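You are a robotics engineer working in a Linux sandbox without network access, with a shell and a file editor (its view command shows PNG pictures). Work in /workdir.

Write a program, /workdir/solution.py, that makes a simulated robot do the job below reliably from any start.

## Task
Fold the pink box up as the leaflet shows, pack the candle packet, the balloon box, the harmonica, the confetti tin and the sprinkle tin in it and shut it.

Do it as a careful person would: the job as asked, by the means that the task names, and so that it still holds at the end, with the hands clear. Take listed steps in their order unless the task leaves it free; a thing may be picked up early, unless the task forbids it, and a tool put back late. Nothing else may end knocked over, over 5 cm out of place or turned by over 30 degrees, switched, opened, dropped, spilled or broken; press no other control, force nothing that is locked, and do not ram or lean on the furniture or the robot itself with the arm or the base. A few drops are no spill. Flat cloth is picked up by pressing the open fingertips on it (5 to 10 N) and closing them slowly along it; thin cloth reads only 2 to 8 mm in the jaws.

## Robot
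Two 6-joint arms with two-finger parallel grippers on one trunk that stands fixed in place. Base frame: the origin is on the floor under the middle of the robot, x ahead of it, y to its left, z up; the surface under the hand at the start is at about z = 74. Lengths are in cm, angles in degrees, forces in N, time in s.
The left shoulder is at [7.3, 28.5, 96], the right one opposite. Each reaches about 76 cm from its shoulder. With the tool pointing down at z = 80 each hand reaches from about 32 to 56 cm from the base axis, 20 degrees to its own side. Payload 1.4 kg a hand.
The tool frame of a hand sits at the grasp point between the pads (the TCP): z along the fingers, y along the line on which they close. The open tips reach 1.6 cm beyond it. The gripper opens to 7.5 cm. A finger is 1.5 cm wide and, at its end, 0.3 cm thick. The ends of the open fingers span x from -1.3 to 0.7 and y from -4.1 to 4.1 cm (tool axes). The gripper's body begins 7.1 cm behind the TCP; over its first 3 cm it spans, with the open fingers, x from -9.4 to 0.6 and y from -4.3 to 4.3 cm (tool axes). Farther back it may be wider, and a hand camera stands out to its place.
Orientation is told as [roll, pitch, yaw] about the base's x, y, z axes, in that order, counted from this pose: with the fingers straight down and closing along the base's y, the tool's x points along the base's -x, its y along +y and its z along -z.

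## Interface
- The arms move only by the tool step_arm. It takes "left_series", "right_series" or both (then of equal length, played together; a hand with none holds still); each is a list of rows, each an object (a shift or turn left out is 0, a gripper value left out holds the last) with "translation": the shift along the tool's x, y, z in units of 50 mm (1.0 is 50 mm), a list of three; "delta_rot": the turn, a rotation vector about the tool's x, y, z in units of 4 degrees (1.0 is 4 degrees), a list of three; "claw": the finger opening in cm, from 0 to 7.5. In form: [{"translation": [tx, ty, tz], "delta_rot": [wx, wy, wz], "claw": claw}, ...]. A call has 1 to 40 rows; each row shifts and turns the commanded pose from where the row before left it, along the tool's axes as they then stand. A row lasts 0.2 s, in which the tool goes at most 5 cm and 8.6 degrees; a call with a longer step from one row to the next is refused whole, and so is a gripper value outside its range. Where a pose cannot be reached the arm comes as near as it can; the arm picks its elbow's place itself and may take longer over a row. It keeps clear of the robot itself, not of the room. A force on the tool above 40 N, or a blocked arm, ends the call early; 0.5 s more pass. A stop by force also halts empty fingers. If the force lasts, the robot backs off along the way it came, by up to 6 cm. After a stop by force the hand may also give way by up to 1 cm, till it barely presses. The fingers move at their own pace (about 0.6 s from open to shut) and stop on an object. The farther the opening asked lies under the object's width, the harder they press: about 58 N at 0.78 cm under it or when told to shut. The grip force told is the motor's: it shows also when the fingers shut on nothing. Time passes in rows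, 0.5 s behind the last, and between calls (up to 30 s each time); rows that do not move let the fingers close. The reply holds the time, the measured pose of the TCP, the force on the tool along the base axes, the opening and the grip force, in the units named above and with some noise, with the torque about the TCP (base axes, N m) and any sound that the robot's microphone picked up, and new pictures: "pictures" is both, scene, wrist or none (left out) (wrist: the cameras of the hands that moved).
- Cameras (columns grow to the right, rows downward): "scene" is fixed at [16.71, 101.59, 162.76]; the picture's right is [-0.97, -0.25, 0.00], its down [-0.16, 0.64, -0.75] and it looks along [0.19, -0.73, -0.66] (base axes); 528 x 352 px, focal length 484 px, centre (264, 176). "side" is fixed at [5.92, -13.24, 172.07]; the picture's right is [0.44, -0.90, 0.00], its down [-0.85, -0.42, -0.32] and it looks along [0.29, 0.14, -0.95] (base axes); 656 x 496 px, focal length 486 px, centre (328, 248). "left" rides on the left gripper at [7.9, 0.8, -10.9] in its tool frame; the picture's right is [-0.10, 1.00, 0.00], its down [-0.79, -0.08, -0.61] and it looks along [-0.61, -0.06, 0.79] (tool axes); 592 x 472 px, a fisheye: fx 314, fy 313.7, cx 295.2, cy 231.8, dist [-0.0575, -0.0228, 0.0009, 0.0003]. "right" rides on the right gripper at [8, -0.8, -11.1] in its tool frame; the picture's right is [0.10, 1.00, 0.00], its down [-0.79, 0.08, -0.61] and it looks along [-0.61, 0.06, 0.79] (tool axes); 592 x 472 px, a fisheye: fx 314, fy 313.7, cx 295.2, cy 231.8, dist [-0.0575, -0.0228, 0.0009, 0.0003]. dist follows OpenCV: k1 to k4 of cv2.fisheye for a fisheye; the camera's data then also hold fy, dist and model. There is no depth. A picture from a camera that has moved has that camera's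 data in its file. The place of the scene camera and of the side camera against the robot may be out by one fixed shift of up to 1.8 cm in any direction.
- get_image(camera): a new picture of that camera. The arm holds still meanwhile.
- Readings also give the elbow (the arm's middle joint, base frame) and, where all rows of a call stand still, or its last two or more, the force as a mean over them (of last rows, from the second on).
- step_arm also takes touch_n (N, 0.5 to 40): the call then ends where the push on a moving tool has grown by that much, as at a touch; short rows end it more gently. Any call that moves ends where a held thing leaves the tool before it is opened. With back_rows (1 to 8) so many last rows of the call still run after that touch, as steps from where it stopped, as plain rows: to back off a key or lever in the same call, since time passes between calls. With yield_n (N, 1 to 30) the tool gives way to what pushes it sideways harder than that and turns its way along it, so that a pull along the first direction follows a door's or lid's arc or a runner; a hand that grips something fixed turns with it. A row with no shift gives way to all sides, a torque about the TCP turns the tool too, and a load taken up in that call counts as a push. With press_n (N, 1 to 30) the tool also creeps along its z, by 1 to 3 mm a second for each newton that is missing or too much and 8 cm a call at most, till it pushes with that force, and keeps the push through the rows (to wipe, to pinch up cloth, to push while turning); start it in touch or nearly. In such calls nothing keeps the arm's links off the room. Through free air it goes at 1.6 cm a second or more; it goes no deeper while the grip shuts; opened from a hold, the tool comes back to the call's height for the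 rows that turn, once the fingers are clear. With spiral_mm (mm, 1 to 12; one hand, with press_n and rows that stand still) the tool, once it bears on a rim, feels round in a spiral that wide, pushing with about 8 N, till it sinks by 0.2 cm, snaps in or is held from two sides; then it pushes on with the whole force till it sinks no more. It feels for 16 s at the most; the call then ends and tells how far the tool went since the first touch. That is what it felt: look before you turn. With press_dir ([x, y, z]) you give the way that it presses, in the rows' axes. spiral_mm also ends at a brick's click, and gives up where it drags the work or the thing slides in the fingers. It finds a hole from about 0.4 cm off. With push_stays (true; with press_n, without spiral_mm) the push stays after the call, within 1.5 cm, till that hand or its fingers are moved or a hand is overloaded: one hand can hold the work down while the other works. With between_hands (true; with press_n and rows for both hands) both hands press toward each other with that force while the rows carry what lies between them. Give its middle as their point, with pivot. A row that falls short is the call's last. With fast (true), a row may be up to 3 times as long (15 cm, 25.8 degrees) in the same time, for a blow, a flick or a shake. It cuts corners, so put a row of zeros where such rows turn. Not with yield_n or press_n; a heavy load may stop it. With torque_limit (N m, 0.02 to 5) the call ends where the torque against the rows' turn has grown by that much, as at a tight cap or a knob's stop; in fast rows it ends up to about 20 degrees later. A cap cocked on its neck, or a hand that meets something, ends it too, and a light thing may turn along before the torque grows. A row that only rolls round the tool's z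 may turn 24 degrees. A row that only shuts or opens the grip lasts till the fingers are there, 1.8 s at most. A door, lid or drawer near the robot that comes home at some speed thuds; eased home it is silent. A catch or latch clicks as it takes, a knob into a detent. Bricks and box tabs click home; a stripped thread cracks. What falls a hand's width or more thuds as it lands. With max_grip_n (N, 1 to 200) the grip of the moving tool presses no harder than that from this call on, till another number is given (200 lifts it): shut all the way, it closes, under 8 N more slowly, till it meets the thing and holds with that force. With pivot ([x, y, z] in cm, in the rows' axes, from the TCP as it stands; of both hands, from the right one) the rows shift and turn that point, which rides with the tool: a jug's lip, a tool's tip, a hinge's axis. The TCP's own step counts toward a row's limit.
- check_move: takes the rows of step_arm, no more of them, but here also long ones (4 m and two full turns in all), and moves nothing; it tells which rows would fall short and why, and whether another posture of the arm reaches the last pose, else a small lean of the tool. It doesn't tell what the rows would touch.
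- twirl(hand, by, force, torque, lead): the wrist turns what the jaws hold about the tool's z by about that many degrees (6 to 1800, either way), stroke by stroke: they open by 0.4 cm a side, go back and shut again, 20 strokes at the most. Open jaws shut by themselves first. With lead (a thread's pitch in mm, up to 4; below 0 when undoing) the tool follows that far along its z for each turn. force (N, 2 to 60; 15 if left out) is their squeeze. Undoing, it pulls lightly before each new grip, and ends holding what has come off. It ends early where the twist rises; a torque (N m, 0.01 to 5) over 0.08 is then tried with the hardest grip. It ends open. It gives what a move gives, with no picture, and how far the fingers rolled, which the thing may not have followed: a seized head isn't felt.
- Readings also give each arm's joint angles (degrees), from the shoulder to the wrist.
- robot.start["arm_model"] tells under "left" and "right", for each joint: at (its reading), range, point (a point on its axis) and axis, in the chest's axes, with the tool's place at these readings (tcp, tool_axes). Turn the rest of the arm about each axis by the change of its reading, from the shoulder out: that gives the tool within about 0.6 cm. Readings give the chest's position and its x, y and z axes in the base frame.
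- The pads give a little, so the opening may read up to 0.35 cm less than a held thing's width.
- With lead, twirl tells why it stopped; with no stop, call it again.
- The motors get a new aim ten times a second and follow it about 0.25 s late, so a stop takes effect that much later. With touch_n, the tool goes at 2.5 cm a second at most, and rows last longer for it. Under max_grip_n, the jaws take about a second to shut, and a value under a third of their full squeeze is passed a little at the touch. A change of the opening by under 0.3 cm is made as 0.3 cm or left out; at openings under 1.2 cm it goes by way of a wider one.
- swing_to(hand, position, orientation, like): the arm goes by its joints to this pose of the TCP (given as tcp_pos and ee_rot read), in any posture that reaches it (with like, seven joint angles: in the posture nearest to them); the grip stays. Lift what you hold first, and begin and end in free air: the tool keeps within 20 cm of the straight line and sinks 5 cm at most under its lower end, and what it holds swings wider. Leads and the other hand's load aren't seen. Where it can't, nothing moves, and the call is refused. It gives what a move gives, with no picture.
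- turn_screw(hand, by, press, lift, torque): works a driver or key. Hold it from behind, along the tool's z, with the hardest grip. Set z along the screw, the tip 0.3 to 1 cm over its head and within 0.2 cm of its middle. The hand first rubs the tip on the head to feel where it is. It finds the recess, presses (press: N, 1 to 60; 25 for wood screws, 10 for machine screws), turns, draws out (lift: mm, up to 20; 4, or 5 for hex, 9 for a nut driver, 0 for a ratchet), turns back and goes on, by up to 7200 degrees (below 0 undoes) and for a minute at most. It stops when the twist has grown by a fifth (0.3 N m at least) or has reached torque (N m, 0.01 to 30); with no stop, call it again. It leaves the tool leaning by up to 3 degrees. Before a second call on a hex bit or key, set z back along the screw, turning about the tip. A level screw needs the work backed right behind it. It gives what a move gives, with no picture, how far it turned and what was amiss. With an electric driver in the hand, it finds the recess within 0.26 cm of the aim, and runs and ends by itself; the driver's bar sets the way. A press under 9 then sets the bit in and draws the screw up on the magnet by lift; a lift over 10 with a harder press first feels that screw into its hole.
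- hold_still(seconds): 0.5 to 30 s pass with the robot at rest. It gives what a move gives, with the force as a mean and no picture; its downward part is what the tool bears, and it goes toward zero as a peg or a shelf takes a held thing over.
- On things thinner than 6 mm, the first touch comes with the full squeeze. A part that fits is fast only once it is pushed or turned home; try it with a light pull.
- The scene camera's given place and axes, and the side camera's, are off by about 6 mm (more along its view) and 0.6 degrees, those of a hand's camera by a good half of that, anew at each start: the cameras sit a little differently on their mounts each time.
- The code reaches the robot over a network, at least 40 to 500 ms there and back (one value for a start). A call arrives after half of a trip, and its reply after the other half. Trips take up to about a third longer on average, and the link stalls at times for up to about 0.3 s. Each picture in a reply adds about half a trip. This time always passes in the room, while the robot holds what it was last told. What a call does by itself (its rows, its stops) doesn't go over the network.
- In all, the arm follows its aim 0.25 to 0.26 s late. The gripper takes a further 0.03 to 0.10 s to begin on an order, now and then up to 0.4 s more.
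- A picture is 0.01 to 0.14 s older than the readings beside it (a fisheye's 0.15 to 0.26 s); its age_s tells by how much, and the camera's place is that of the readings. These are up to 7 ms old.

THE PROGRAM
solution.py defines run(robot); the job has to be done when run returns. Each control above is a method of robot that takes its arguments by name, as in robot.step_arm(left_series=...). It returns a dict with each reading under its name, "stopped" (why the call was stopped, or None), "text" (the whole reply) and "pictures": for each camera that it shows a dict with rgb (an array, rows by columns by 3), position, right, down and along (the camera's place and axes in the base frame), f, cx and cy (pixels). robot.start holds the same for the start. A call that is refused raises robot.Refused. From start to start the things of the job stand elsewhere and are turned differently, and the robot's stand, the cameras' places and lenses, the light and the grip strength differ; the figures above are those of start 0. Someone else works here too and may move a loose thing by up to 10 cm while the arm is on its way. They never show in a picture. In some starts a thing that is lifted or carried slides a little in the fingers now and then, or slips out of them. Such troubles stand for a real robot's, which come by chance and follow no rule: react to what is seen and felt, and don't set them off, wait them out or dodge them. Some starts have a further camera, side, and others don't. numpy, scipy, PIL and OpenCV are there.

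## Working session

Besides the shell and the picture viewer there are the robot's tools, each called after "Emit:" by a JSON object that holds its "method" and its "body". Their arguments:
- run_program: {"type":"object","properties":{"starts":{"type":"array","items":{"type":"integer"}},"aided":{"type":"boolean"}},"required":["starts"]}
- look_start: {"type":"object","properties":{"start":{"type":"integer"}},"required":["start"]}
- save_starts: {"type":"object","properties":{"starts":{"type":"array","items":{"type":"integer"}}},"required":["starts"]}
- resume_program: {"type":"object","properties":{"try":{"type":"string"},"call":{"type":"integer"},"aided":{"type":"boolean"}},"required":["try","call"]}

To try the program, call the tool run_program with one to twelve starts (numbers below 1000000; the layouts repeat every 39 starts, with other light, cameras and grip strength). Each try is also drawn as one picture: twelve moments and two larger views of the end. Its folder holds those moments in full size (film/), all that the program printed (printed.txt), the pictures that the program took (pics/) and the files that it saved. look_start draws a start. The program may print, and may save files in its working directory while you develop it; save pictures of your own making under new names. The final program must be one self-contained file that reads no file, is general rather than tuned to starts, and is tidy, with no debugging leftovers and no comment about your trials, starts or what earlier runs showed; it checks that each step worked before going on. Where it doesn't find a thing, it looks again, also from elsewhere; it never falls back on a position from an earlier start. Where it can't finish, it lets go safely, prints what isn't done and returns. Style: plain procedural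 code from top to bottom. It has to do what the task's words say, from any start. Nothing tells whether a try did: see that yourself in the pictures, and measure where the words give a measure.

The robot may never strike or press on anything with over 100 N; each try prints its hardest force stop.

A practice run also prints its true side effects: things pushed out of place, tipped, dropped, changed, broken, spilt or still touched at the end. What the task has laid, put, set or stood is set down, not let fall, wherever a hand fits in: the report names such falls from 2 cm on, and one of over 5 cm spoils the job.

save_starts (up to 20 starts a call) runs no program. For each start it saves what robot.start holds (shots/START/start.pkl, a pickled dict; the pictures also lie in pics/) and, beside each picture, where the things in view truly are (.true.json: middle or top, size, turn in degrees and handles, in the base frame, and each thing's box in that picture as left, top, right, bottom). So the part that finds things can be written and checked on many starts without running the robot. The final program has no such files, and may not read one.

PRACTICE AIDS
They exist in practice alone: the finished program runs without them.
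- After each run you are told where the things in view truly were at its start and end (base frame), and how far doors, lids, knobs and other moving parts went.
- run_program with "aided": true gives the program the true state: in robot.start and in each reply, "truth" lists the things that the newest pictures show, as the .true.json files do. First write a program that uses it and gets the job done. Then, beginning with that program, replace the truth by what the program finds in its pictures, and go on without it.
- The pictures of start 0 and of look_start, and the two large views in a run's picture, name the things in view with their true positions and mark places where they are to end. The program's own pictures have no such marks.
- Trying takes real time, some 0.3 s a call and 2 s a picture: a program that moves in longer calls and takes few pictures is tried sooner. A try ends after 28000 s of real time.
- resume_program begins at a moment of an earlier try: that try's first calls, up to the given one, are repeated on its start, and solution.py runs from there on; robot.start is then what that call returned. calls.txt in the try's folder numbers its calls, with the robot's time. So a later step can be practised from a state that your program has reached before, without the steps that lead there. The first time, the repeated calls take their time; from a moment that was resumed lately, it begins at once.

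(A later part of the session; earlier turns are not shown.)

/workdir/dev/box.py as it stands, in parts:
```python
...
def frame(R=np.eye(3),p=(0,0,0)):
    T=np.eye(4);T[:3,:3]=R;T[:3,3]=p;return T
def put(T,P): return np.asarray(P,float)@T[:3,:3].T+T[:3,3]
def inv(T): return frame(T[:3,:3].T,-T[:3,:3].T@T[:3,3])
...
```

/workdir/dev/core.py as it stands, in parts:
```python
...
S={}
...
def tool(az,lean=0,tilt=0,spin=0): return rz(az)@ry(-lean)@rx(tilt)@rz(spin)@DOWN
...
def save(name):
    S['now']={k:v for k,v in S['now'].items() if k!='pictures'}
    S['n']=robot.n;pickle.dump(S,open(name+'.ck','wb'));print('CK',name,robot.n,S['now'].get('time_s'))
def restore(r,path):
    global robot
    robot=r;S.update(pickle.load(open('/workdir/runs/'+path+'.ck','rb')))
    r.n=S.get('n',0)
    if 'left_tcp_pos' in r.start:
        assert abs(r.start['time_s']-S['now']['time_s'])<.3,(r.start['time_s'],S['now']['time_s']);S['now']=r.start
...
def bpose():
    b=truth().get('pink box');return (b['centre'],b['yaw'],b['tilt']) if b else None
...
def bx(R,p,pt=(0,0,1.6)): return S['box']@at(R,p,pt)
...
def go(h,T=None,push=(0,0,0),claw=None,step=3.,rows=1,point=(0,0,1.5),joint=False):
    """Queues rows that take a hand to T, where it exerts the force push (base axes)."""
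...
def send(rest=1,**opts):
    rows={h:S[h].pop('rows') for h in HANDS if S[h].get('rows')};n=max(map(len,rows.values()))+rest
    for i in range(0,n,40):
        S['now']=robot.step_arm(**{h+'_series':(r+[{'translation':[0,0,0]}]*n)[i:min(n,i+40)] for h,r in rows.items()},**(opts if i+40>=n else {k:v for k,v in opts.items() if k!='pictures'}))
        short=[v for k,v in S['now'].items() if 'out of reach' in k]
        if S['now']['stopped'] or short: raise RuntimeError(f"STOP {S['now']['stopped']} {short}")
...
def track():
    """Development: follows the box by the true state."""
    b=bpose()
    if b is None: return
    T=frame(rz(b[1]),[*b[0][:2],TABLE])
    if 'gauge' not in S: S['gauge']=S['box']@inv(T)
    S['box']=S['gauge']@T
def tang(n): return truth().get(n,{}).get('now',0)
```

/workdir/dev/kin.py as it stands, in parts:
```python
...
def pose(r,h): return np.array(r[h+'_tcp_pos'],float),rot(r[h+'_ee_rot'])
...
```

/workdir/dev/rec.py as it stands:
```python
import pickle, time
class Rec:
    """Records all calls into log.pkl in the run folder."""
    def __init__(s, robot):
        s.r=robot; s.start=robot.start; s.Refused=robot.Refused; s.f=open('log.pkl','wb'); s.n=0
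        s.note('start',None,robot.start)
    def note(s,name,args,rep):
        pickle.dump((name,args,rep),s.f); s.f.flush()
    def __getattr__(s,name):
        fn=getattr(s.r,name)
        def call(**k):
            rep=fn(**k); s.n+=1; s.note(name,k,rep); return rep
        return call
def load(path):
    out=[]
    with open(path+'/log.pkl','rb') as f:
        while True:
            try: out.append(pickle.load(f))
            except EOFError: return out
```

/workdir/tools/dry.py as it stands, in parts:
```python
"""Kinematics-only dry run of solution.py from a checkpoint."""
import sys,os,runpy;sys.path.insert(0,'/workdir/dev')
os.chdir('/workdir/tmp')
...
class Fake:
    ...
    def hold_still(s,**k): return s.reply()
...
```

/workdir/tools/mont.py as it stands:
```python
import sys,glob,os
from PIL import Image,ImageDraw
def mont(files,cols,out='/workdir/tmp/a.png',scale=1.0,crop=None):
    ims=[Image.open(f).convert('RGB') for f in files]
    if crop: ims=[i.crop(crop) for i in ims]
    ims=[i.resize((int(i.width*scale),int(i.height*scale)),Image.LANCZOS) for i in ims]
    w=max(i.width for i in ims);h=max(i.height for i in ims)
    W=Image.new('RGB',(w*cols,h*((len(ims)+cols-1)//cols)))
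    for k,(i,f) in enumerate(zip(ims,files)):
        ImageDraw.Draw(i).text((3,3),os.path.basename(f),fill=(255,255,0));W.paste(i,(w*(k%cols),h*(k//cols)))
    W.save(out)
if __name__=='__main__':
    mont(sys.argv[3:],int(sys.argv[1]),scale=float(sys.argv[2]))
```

Emit:
{"method": "resume_program", "body": {"try": "026_start35", "call": 71, "aided": true}}

```text
start 35: the program ran to its end; ended at 187 s after 16 calls; force stops 0; side effects: none; picture: runs/027_start35/film.png
truly, at the start (base frame, cm): pink box middle [40.7, 4.7, 74.1], turned 14.0 degrees; candle packet middle [32.0, -19.2, 74.8], turned -130.0 degrees; pink box inside top [40.6, 4.9, 74.3], turned 14.0 degrees; balloon box middle [42.7, -21.8, 74.9], turned 4.0 degrees; harmonica middle [38.5, -31.6, 74.8], turned -1.0 degrees; confetti tin middle [59.4, -16.5, 74.8], turned 159.0 degrees; sprinkle tin middle [50.8, -19.1, 74.9], turned -72.0 degrees; pink box left side middle [29.4, 1.9, 74.1], turned to 0.0 degrees (shut 90.0, open 0.0); pink box left back ear middle [27.4, 10.2, 74.1], turned to 0.0 degrees (shut 90.0, open 0.0); pink box left front ear middle [31.6, -6.6, 74.1], turned to 0.0 degrees (shut 90.0, open 0.0); pink box back wall middle [38.6, 13.1, 74.1], turned to -0.0 degrees (shut 90.0, open 0.0); pink box front wall middle [42.8, -3.7, 74.1], turned to -0.0 degrees (shut 90.0, open 0.0); pink box left lid wing middle [26.2, 18.6, 74.1], turned to 0.0 degrees (shut 90.0, open 0.0); pink box wall top middle [43.3, -5.9, 74.1], turned to -0.0 degrees (shut 90.0, open 0.0); pink box inner wall middle [43.9, -8.1, 74.1], turned to 0.0 degrees (shut 90.0, open 0.0); pink box lid middle [36.6, 20.9, 74.1], turned to -0.0 degrees (shut 90.0, open 0.0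)
truly, at the end (base frame, cm): pink box middle [42.9, 5.6, 74.2], turned 16.0 degrees; candle packet middle [32.0, -19.2, 74.8], turned -130.0 degrees; pink box inside top [42.8, 5.7, 74.3], turned 16.0 degrees; balloon box middle [42.7, -21.8, 74.9], turned 4.0 degrees; harmonica middle [38.5, -31.6, 74.8], turned -1.0 degrees; confetti tin middle [59.4, -16.5, 74.8], turned 159.0 degrees; sprinkle tin middle [50.8, -19.1, 74.9], turned -72.0 degrees; pink box left side middle [32.4, 2.6, 75.7], turned to 51.7 degrees (shut 90.0, open 0.0); pink box left back ear middle [30.1, 10.8, 75.7], turned to 0.1 degrees (shut 90.0, open 0.0); pink box left front ear middle [34.8, -5.8, 75.7], turned to 0.0 degrees (shut 90.0, open 0.0); pink box back wall middle [40.5, 13.9, 74.2], turned to 0.0 degrees (shut 90.0, open 0.0); pink box front wall middle [45.2, -2.7, 74.2], turned to 0.2 degrees (shut 90.0, open 0.0); pink box wall top middle [45.8, -4.9, 74.2], turned to -0.0 degrees (shut 90.0, open 0.0); pink box left lid wing middle [28.0, 19.0, 74.2], turned to 0.1 degrees (shut 90.0, open 0.0); pink box inner wall middle [46.4, -7.1, 74.2], turned to -0.0 degrees (shut 90.0, open 0.0); pink box lid middle [38.3, 21.7, 74.2], turned to -0.0 degrees (shut 90.0, open 0.0)
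truly, parts that move: pink box left side turns from 90 (shut) to 0 (open) degrees: 0 at the start, 0 to 98.2 on the way, 51.7 at the end; pink box left back ear turns from 90 (shut) to 0 (open) degrees: 0 at the start, 0 to 0.1 on the way, 0.1 at the end; pink box left front ear turns from 90 (shut) to 0 (open) degrees: 0 at the start, 0 to 0 on the way, 0 at the end; pink box back wall turns from 90 (shut) to 0 (open) degrees: -0 at the start, -0 to 0.1 on the way, 0 at the end; pink box front wall turns from 90 (shut) to 0 (open) degrees: -0 at the start, -0 to 0.2 on the way, 0.2 at the end; pink box left lid wing turns from 90 (shut) to 0 (open) degrees: 0 at the start, 0 to 0.1 on the way, 0.1 at the end; pink box wall top turns from 90 (shut) to 0 (open) degrees: -0 at the start, -0 to -0 on the way, -0 at the end; pink box inner wall turns from 90 (shut) to 0 (open) degrees: 0 at the start, 0 to 0 on the way, -0 at the end
[sq th22.5 in-6.9 b0.5 phi-1 w6.56 g14.8][36 th37.7 in-6.9 b0.5 phi7 w6.14 g8.9][51 th52.3 in-6.9 b0.6 phi15 w5.57 g0.1][63 th64.4 in-6.9 b0.6 phi21 w5.22 g0.0][open th29.7 in-6.6 b0.6 phi0 w7.49 g0.1]
[sq th30.5 in-7.0 b0.3 phi-1 w6.3 g15.1][45 th46.5 in-7.2 b0.4 phi6 w5.7 g1.9][60 th63.6 in-7.0 b0.4 phi14 w5.18 g0.0][72 th75.2 in-6.9 b0.4 phi20 w4.77 g0.0]
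[slide th81.4 in-6.9 b0.4 phi14 w4.16 g0.0][slide th87.5 in-6.9 b0.4 phi10 w3.52 g0.1][slide th92.5 in-6.9 b0.4 phi7 w3.01 g0.0][slide th98.2 in-7.1 b0.4 phi7 w2.62 g11.5][slide th97.3 in-7.4 b0.6 phi6 w2.02 g11.2][open th51.7 in-6.8 b0.7 phi1 w7.49 g0.1][wait th51.7 in-6.7 b0.7 phi0 w7.49 g0.1]CK up 85 186.9
```

```bash
cd /workdir
tail -1 runs/027_start35/calls.txt; sed -i 's/rep=fn(\*\*k); s.n+=1/rep=fn(**k); s.n+=1/' dev/rec.py; grep -n "S\['now'\]=robot" solution.py | head -2
cat > solution.py <<'E'
import sys; sys.path.insert(0,'/workdir/dev')
from core import *; from rec import Rec
import core
np.set_printoptions(precision=2,suppress=True,linewidth=160,legacy='1.25')
def run(robot):
    robot=Rec(robot);restore(robot,'027_start35/up');robot.n=87;track()
    h='left'
    def W(th,w,up=.6,N=0,off=0,**k):
        a=np.radians(th);n=np.array([np.sin(a),0,np.cos(a)]);u=np.array([-np.cos(a),0,np.sin(a)])
        go(h,bx(tool(-90,0,90-th),np.array([-9.65,0,.15])+u*up+n*off,(-.2,0,1.6)),push=[0,0,-N],claw=w,**k)
    def pinch(th=90):
        W(th,5.6,5.5,off=-2.3);W(th,5.6,off=-2.3,step=1);W(th,0,step=.4,N=4,rows=6)
    def r(tag): print(f"[{tag} th{tang('left side'):.1f} w{S['now'][h+'_grip_width']} g{S['now'][h+'_grasp_force']} b{put(inv(S['box']),bpose()[0])[:2].round(1)} t{bpose()[2]}]",end='')
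    def drop(th): W(th,5,off=-2.,step=1,rows=3);W(90,5,5.5,off=-2.);send();r('rest');print()
    W(90,7.5,6,off=-1);pinch();send(pictures='wrist');r('pinch')
    S['now']=robot.hold_still(seconds=25);r('held');drop(90);track()
    pinch();send();S['box']=S['gauge']@frame(rz(55),[43,12,74]);W(90,0,N=1,step=1.5);send(pictures='both');r('moved')
    for th in(110,130,145,155):
        W(th,0,N=6,step=1);send();r(th);W(90,0,N=3,step=1) if 0 else None;drop(th);track()
        if th<155: pinch()
    save('up')
E
python tools/dry.py 2>&1| grep -E '!!|Error'
```

```text
87 186.9 s hold_still
23:    P(0,7.5,step=.9,rows=4);P(0,7.5,1.5,N=0,step=1);send();r('open');S['now']=robot.hold_still(seconds=10);r('wait');save('up')
    if margin(qb)<0: raise RuntimeError(f'{h} cannot reach {np.round(T[:3,3],1)} {qb}')
RuntimeError: left cannot reach [34.4  3.2 75.8] [ 35.3   78.6   39.18  90.2   60.16 -46.87]
```

```bash
cd /workdir; python - <<'E'
s=open('dev/core.py').read()
s=s.replace("    if b is None: return\n    T=frame","    if b is None or (globals().get('DRY') and S.get('tracked')): return\n    S['tracked']=globals().get('DRY')\n    T=frame")
open('dev/core.py','w').write(s)
E
python tools/dry.py 2>&1| grep -E '!!|Error'
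```

```text
  !! table left
```

Emit:
{"method": "resume_program", "body": {"try": "027_start35", "call": 87, "aided": true}}

```text
start 35: the program crashed; ended at 246 s after 11 calls; force stops 0; side effects: none; picture: runs/028_start35/film.png
truly, at the start (base frame, cm): pink box middle [40.7, 4.7, 74.1], turned 14.0 degrees; candle packet middle [32.0, -19.2, 74.8], turned -130.0 degrees; pink box inside top [40.6, 4.9, 74.3], turned 14.0 degrees; balloon box middle [42.7, -21.8, 74.9], turned 4.0 degrees; harmonica middle [38.5, -31.6, 74.8], turned -1.0 degrees; confetti tin middle [59.4, -16.5, 74.8], turned 159.0 degrees; sprinkle tin middle [50.8, -19.1, 74.9], turned -72.0 degrees; pink box left side middle [29.4, 1.9, 74.1], turned to 0.0 degrees (shut 90.0, open 0.0); pink box left back ear middle [27.4, 10.2, 74.1], turned to 0.0 degrees (shut 90.0, open 0.0); pink box left front ear middle [31.6, -6.6, 74.1], turned to 0.0 degrees (shut 90.0, open 0.0); pink box back wall middle [38.6, 13.1, 74.1], turned to -0.0 degrees (shut 90.0, open 0.0); pink box front wall middle [42.8, -3.7, 74.1], turned to -0.0 degrees (shut 90.0, open 0.0); pink box left lid wing middle [26.2, 18.6, 74.1], turned to 0.0 degrees (shut 90.0, open 0.0); pink box wall top middle [43.3, -5.9, 74.1], turned to -0.0 degrees (shut 90.0, open 0.0); pink box inner wall middle [43.9, -8.1, 74.1], turned to 0.0 degrees (shut 90.0, open 0.0); pink box lid middle [36.6, 20.9, 74.1], turned to -0.0 degrees (shut 90.0, open 0.0)
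truly, at the end (base frame, cm): pink box middle [44.7, 13.3, 74.2], turned 51.0 degrees; candle packet middle [32.0, -19.2, 74.8], turned -130.0 degrees; pink box inside top [44.5, 13.4, 74.3], turned 51.0 degrees; balloon box middle [42.7, -21.8, 74.9], turned 4.0 degrees; harmonica middle [38.5, -31.6, 74.8], turned -1.0 degrees; confetti tin middle [59.4, -16.5, 74.8], turned 159.0 degrees; sprinkle tin middle [50.8, -19.1, 74.9], turned -72.0 degrees; pink box left side middle [38.1, 5.1, 75.9], turned to 64.2 degrees (shut 90.0, open 0.0); pink box left front ear middle [44.9, -0.4, 75.9], turned to 0.0 degrees (shut 90.0, open 0.0); pink box left back ear middle [31.4, 10.5, 75.9], turned to 0.1 degrees (shut 90.0, open 0.0); pink box front wall middle [51.4, 7.9, 74.2], turned to 0.8 degrees (shut 90.0, open 0.0); pink box back wall middle [38.0, 18.7, 74.2], turned to -0.0 degrees (shut 90.0, open 0.0); pink box wall top middle [53.2, 6.4, 74.2], turned to -0.0 degrees (shut 90.0, open 0.0); pink box left lid wing middle [24.8, 15.7, 74.2], turned to 0.1 degrees (shut 90.0, open 0.0); pink box inner wall middle [54.9, 5.0, 74.2], turned to -0.0 degrees (shut 90.0, open 0.0); pink box lid middle [31.7, 23.8, 74.2], turned to 0.0 degrees (shut 90.0, open 0.0)
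truly, parts that move: pink box left side turns from 90 (shut) to 0 (open) degrees: 0 at the start, 0 to 119.4 on the way, 64.2 at the end; pink box left back ear turns from 90 (shut) to 0 (open) degrees: 0 at the start, 0 to 0.1 on the way, 0.1 at the end; pink box left front ear turns from 90 (shut) to 0 (open) degrees: 0 at the start, 0 to 0 on the way, 0 at the end; pink box back wall turns from 90 (shut) to 0 (open) degrees: -0 at the start, -0.1 to 0.7 on the way, -0 at the end; pink box front wall turns from 90 (shut) to 0 (open) degrees: -0 at the start, -0 to 0.8 on the way, 0.8 at the end; pink box left lid wing turns from 90 (shut) to 0 (open) degrees: 0 at the start, 0 to 0.1 on the way, 0.1 at the end; pink box wall top turns from 90 (shut) to 0 (open) degrees: -0 at the start, -0 to -0 on the way, -0 at the end; pink box inner wall turns from 90 (shut) to 0 (open) degrees: 0 at the start, 0 to 0 on the way, -0 at the end
[pinch th90.6 w0.22 g53.2 b[0.1 0.2] t0][held th90.8 w0.22 g52.5 b[0.2 0.2] t0][rest th51.7 w4.96 g0.1 b[1.1 0.4] t0]
[moved th88.2 w0.26 g27.3 b[ 1.  -0.2] t0][110 th107.7 w0.26 g27.6 b[ 1.1 -0. ] t0][rest th54.7 w4.99 g0.2 b[ 1.1 -0.1] t0]
[130 th111.6 w0.32 g53.2 b[ 3.3 -0.6] t2][rest th58.1 w4.96 g0.1 b[ 1.6 -0.4] t0]
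[145 th119.4 w0.99 g53.0 b[ 3.1 -0.5] t1][rest th64.2 w4.99 g0.0 b[ 1.2 -0.4] t0]
Traceback (most recent call last):
  File "solution.py", line 19, in run
    W(th,0,N=6,step=1);send();r(th);W(90,0,N=3,step=1) if 0 else None;drop(th);track()
    ~^^^^^^^^^^^^^^^^^
  File "solution.py", line 10, in W
    go(h,bx(tool(-90,0,90-th),np.array([-9.65,0,.15])+u*up+n*off,(-.2,0,1.6)),push=[0,0,-N],claw=w,**k)
    ~~^^^^^^^^^^^^^^^^^^^^^^^^^^^^^^^^^^^^^^^^^^^^^^^^^^^^^^^^^^^^^^^^^^^^^^^^^^^^^^^^^^^^^^^^^^^^^^^^^
  File "/workdir/dev/core.py", line 172, in go
    if margin(qb)<0: raise RuntimeError(f'{h} cannot reach {np.round(T[:3,3],1)} {qb}')
                     ^^^^^^^^^^^^^^^^^^^^^^^^^^^^^^^^^^^^^^^^^^^^^^^^^^^^^^^^^^^^^^^^^^
RuntimeError: left cannot reach [39.3  7.1 75.1] None
```

```bash
cd /workdir; cat > tools/forces.py <<'E'
import sys;sys.path.insert(0,'/workdir/dev')
from core import *;from rec import load
np.set_printoptions(precision=2,suppress=True,linewidth=160)
run,h,part=sys.argv[1:4];lo,hi=(map(int,sys.argv[4:6]) if len(sys.argv)>4 else (0,999))
for i,(n,a,r) in enumerate(load('/workdir/runs/'+run)[1:]):
    t={x['name']:x for x in r.get('truth',[])}
    if not lo<=i<hi or 'pink box' not in t: continue
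    b=t['pink box'];R=rz(b['yaw']);p,Q=pose(r,h)
    print(i,'th',t.get('pink box '+part,{}).get('now'),'F',R.T@r[h+'_contact_force'],'M',R.T@r[h+'_moment'],'tcp',R.T@(p-b['centre']),'z',R.T@Q[:,2],b['tilt'],r[h+'_grip_width'],r[h+'_grasp_force'],r.get('sound',''))
E
python tools/forces.py 028_start35 left "left side"; python tools/mont.py 3 .8 runs/028_start35/film/0[789]* runs/028_start35/film/1* runs/028_start35/pics/*left.png | tail -1
```

```text
0 th 90.6 F [-1.74  0.08  2.9 ] M [ 0.04 -0.09  0.03] tcp [-9.78  0.26  1.97] z [-0.02  0.   -1.  ] 0 0.22 53.2 
1 th 90.8 F [-2.49 -0.33  3.8 ] M [-0.08 -0.1  -0.02] tcp [-9.84  0.27  1.98] z [-0.02  0.   -1.  ] 0 0.22 52.5 
2 th 51.7 F [ 0.11  0.7  -0.2 ] M [-0.03 -0.   -0.01] tcp [-12.55   0.25   7.01] z [ 0.01  0.01 -1.  ] 0 4.96 0.1 
3 th 90.1 F [-1.98  2.07  2.1 ] M [-0.2  -0.08  0.02] tcp [-9.76  0.26  1.93] z [-0.01  0.   -1.  ] 0 0.26 26.9 
4 th 88.2 F [0.02 2.86 0.6 ] M [ 0.05 -0.1  -0.08] tcp [-9.84  0.23  1.98] z [ 0.02  0.01 -1.  ] 0 0.26 27.3 
5 th 107.7 F [-1.36  3.69  6.4 ] M [-0.26 -0.11  0.06] tcp [-9.16  0.15  1.96] z [-0.32  0.   -0.95] 0 0.26 27.6 
6 th 54.7 F [ 0.2   0.75 -0.9 ] M [ 0.02  0.04 -0.02] tcp [-12.5    0.18   6.97] z [ 0.01  0.   -1.  ] 0 4.99 0.2 
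7 th 111.6 F [-3.68  4.38 13.5 ] M [-0.8  -2.52  0.5 ] tcp [-8.97  0.24  2.1 ] z [-0.49  0.01 -0.87] 2 0.32 53.2 
8 th 58.1 F [0.76 0.31 0.2 ] M [-0.01  0.03 -0.01] tcp [-12.95   0.3    6.99] z [ 0. -0. -1.] 0 4.96 0.1 
9 th 119.4 F [-1.96  0.78 12.8 ] M [-0.11 -2.31  0.28] tcp [-8.72  0.19  1.91] z [-0.73  0.02 -0.69] 1 0.99 53.0 
10 th 64.2 F [-0.63 -1.28 -0.6 ] M [ 0.04  0.02 -0.04] tcp [-12.66  -0.33   7.19] z [ 0.01 -0.   -1.  ] 0 4.99 0.0 
```

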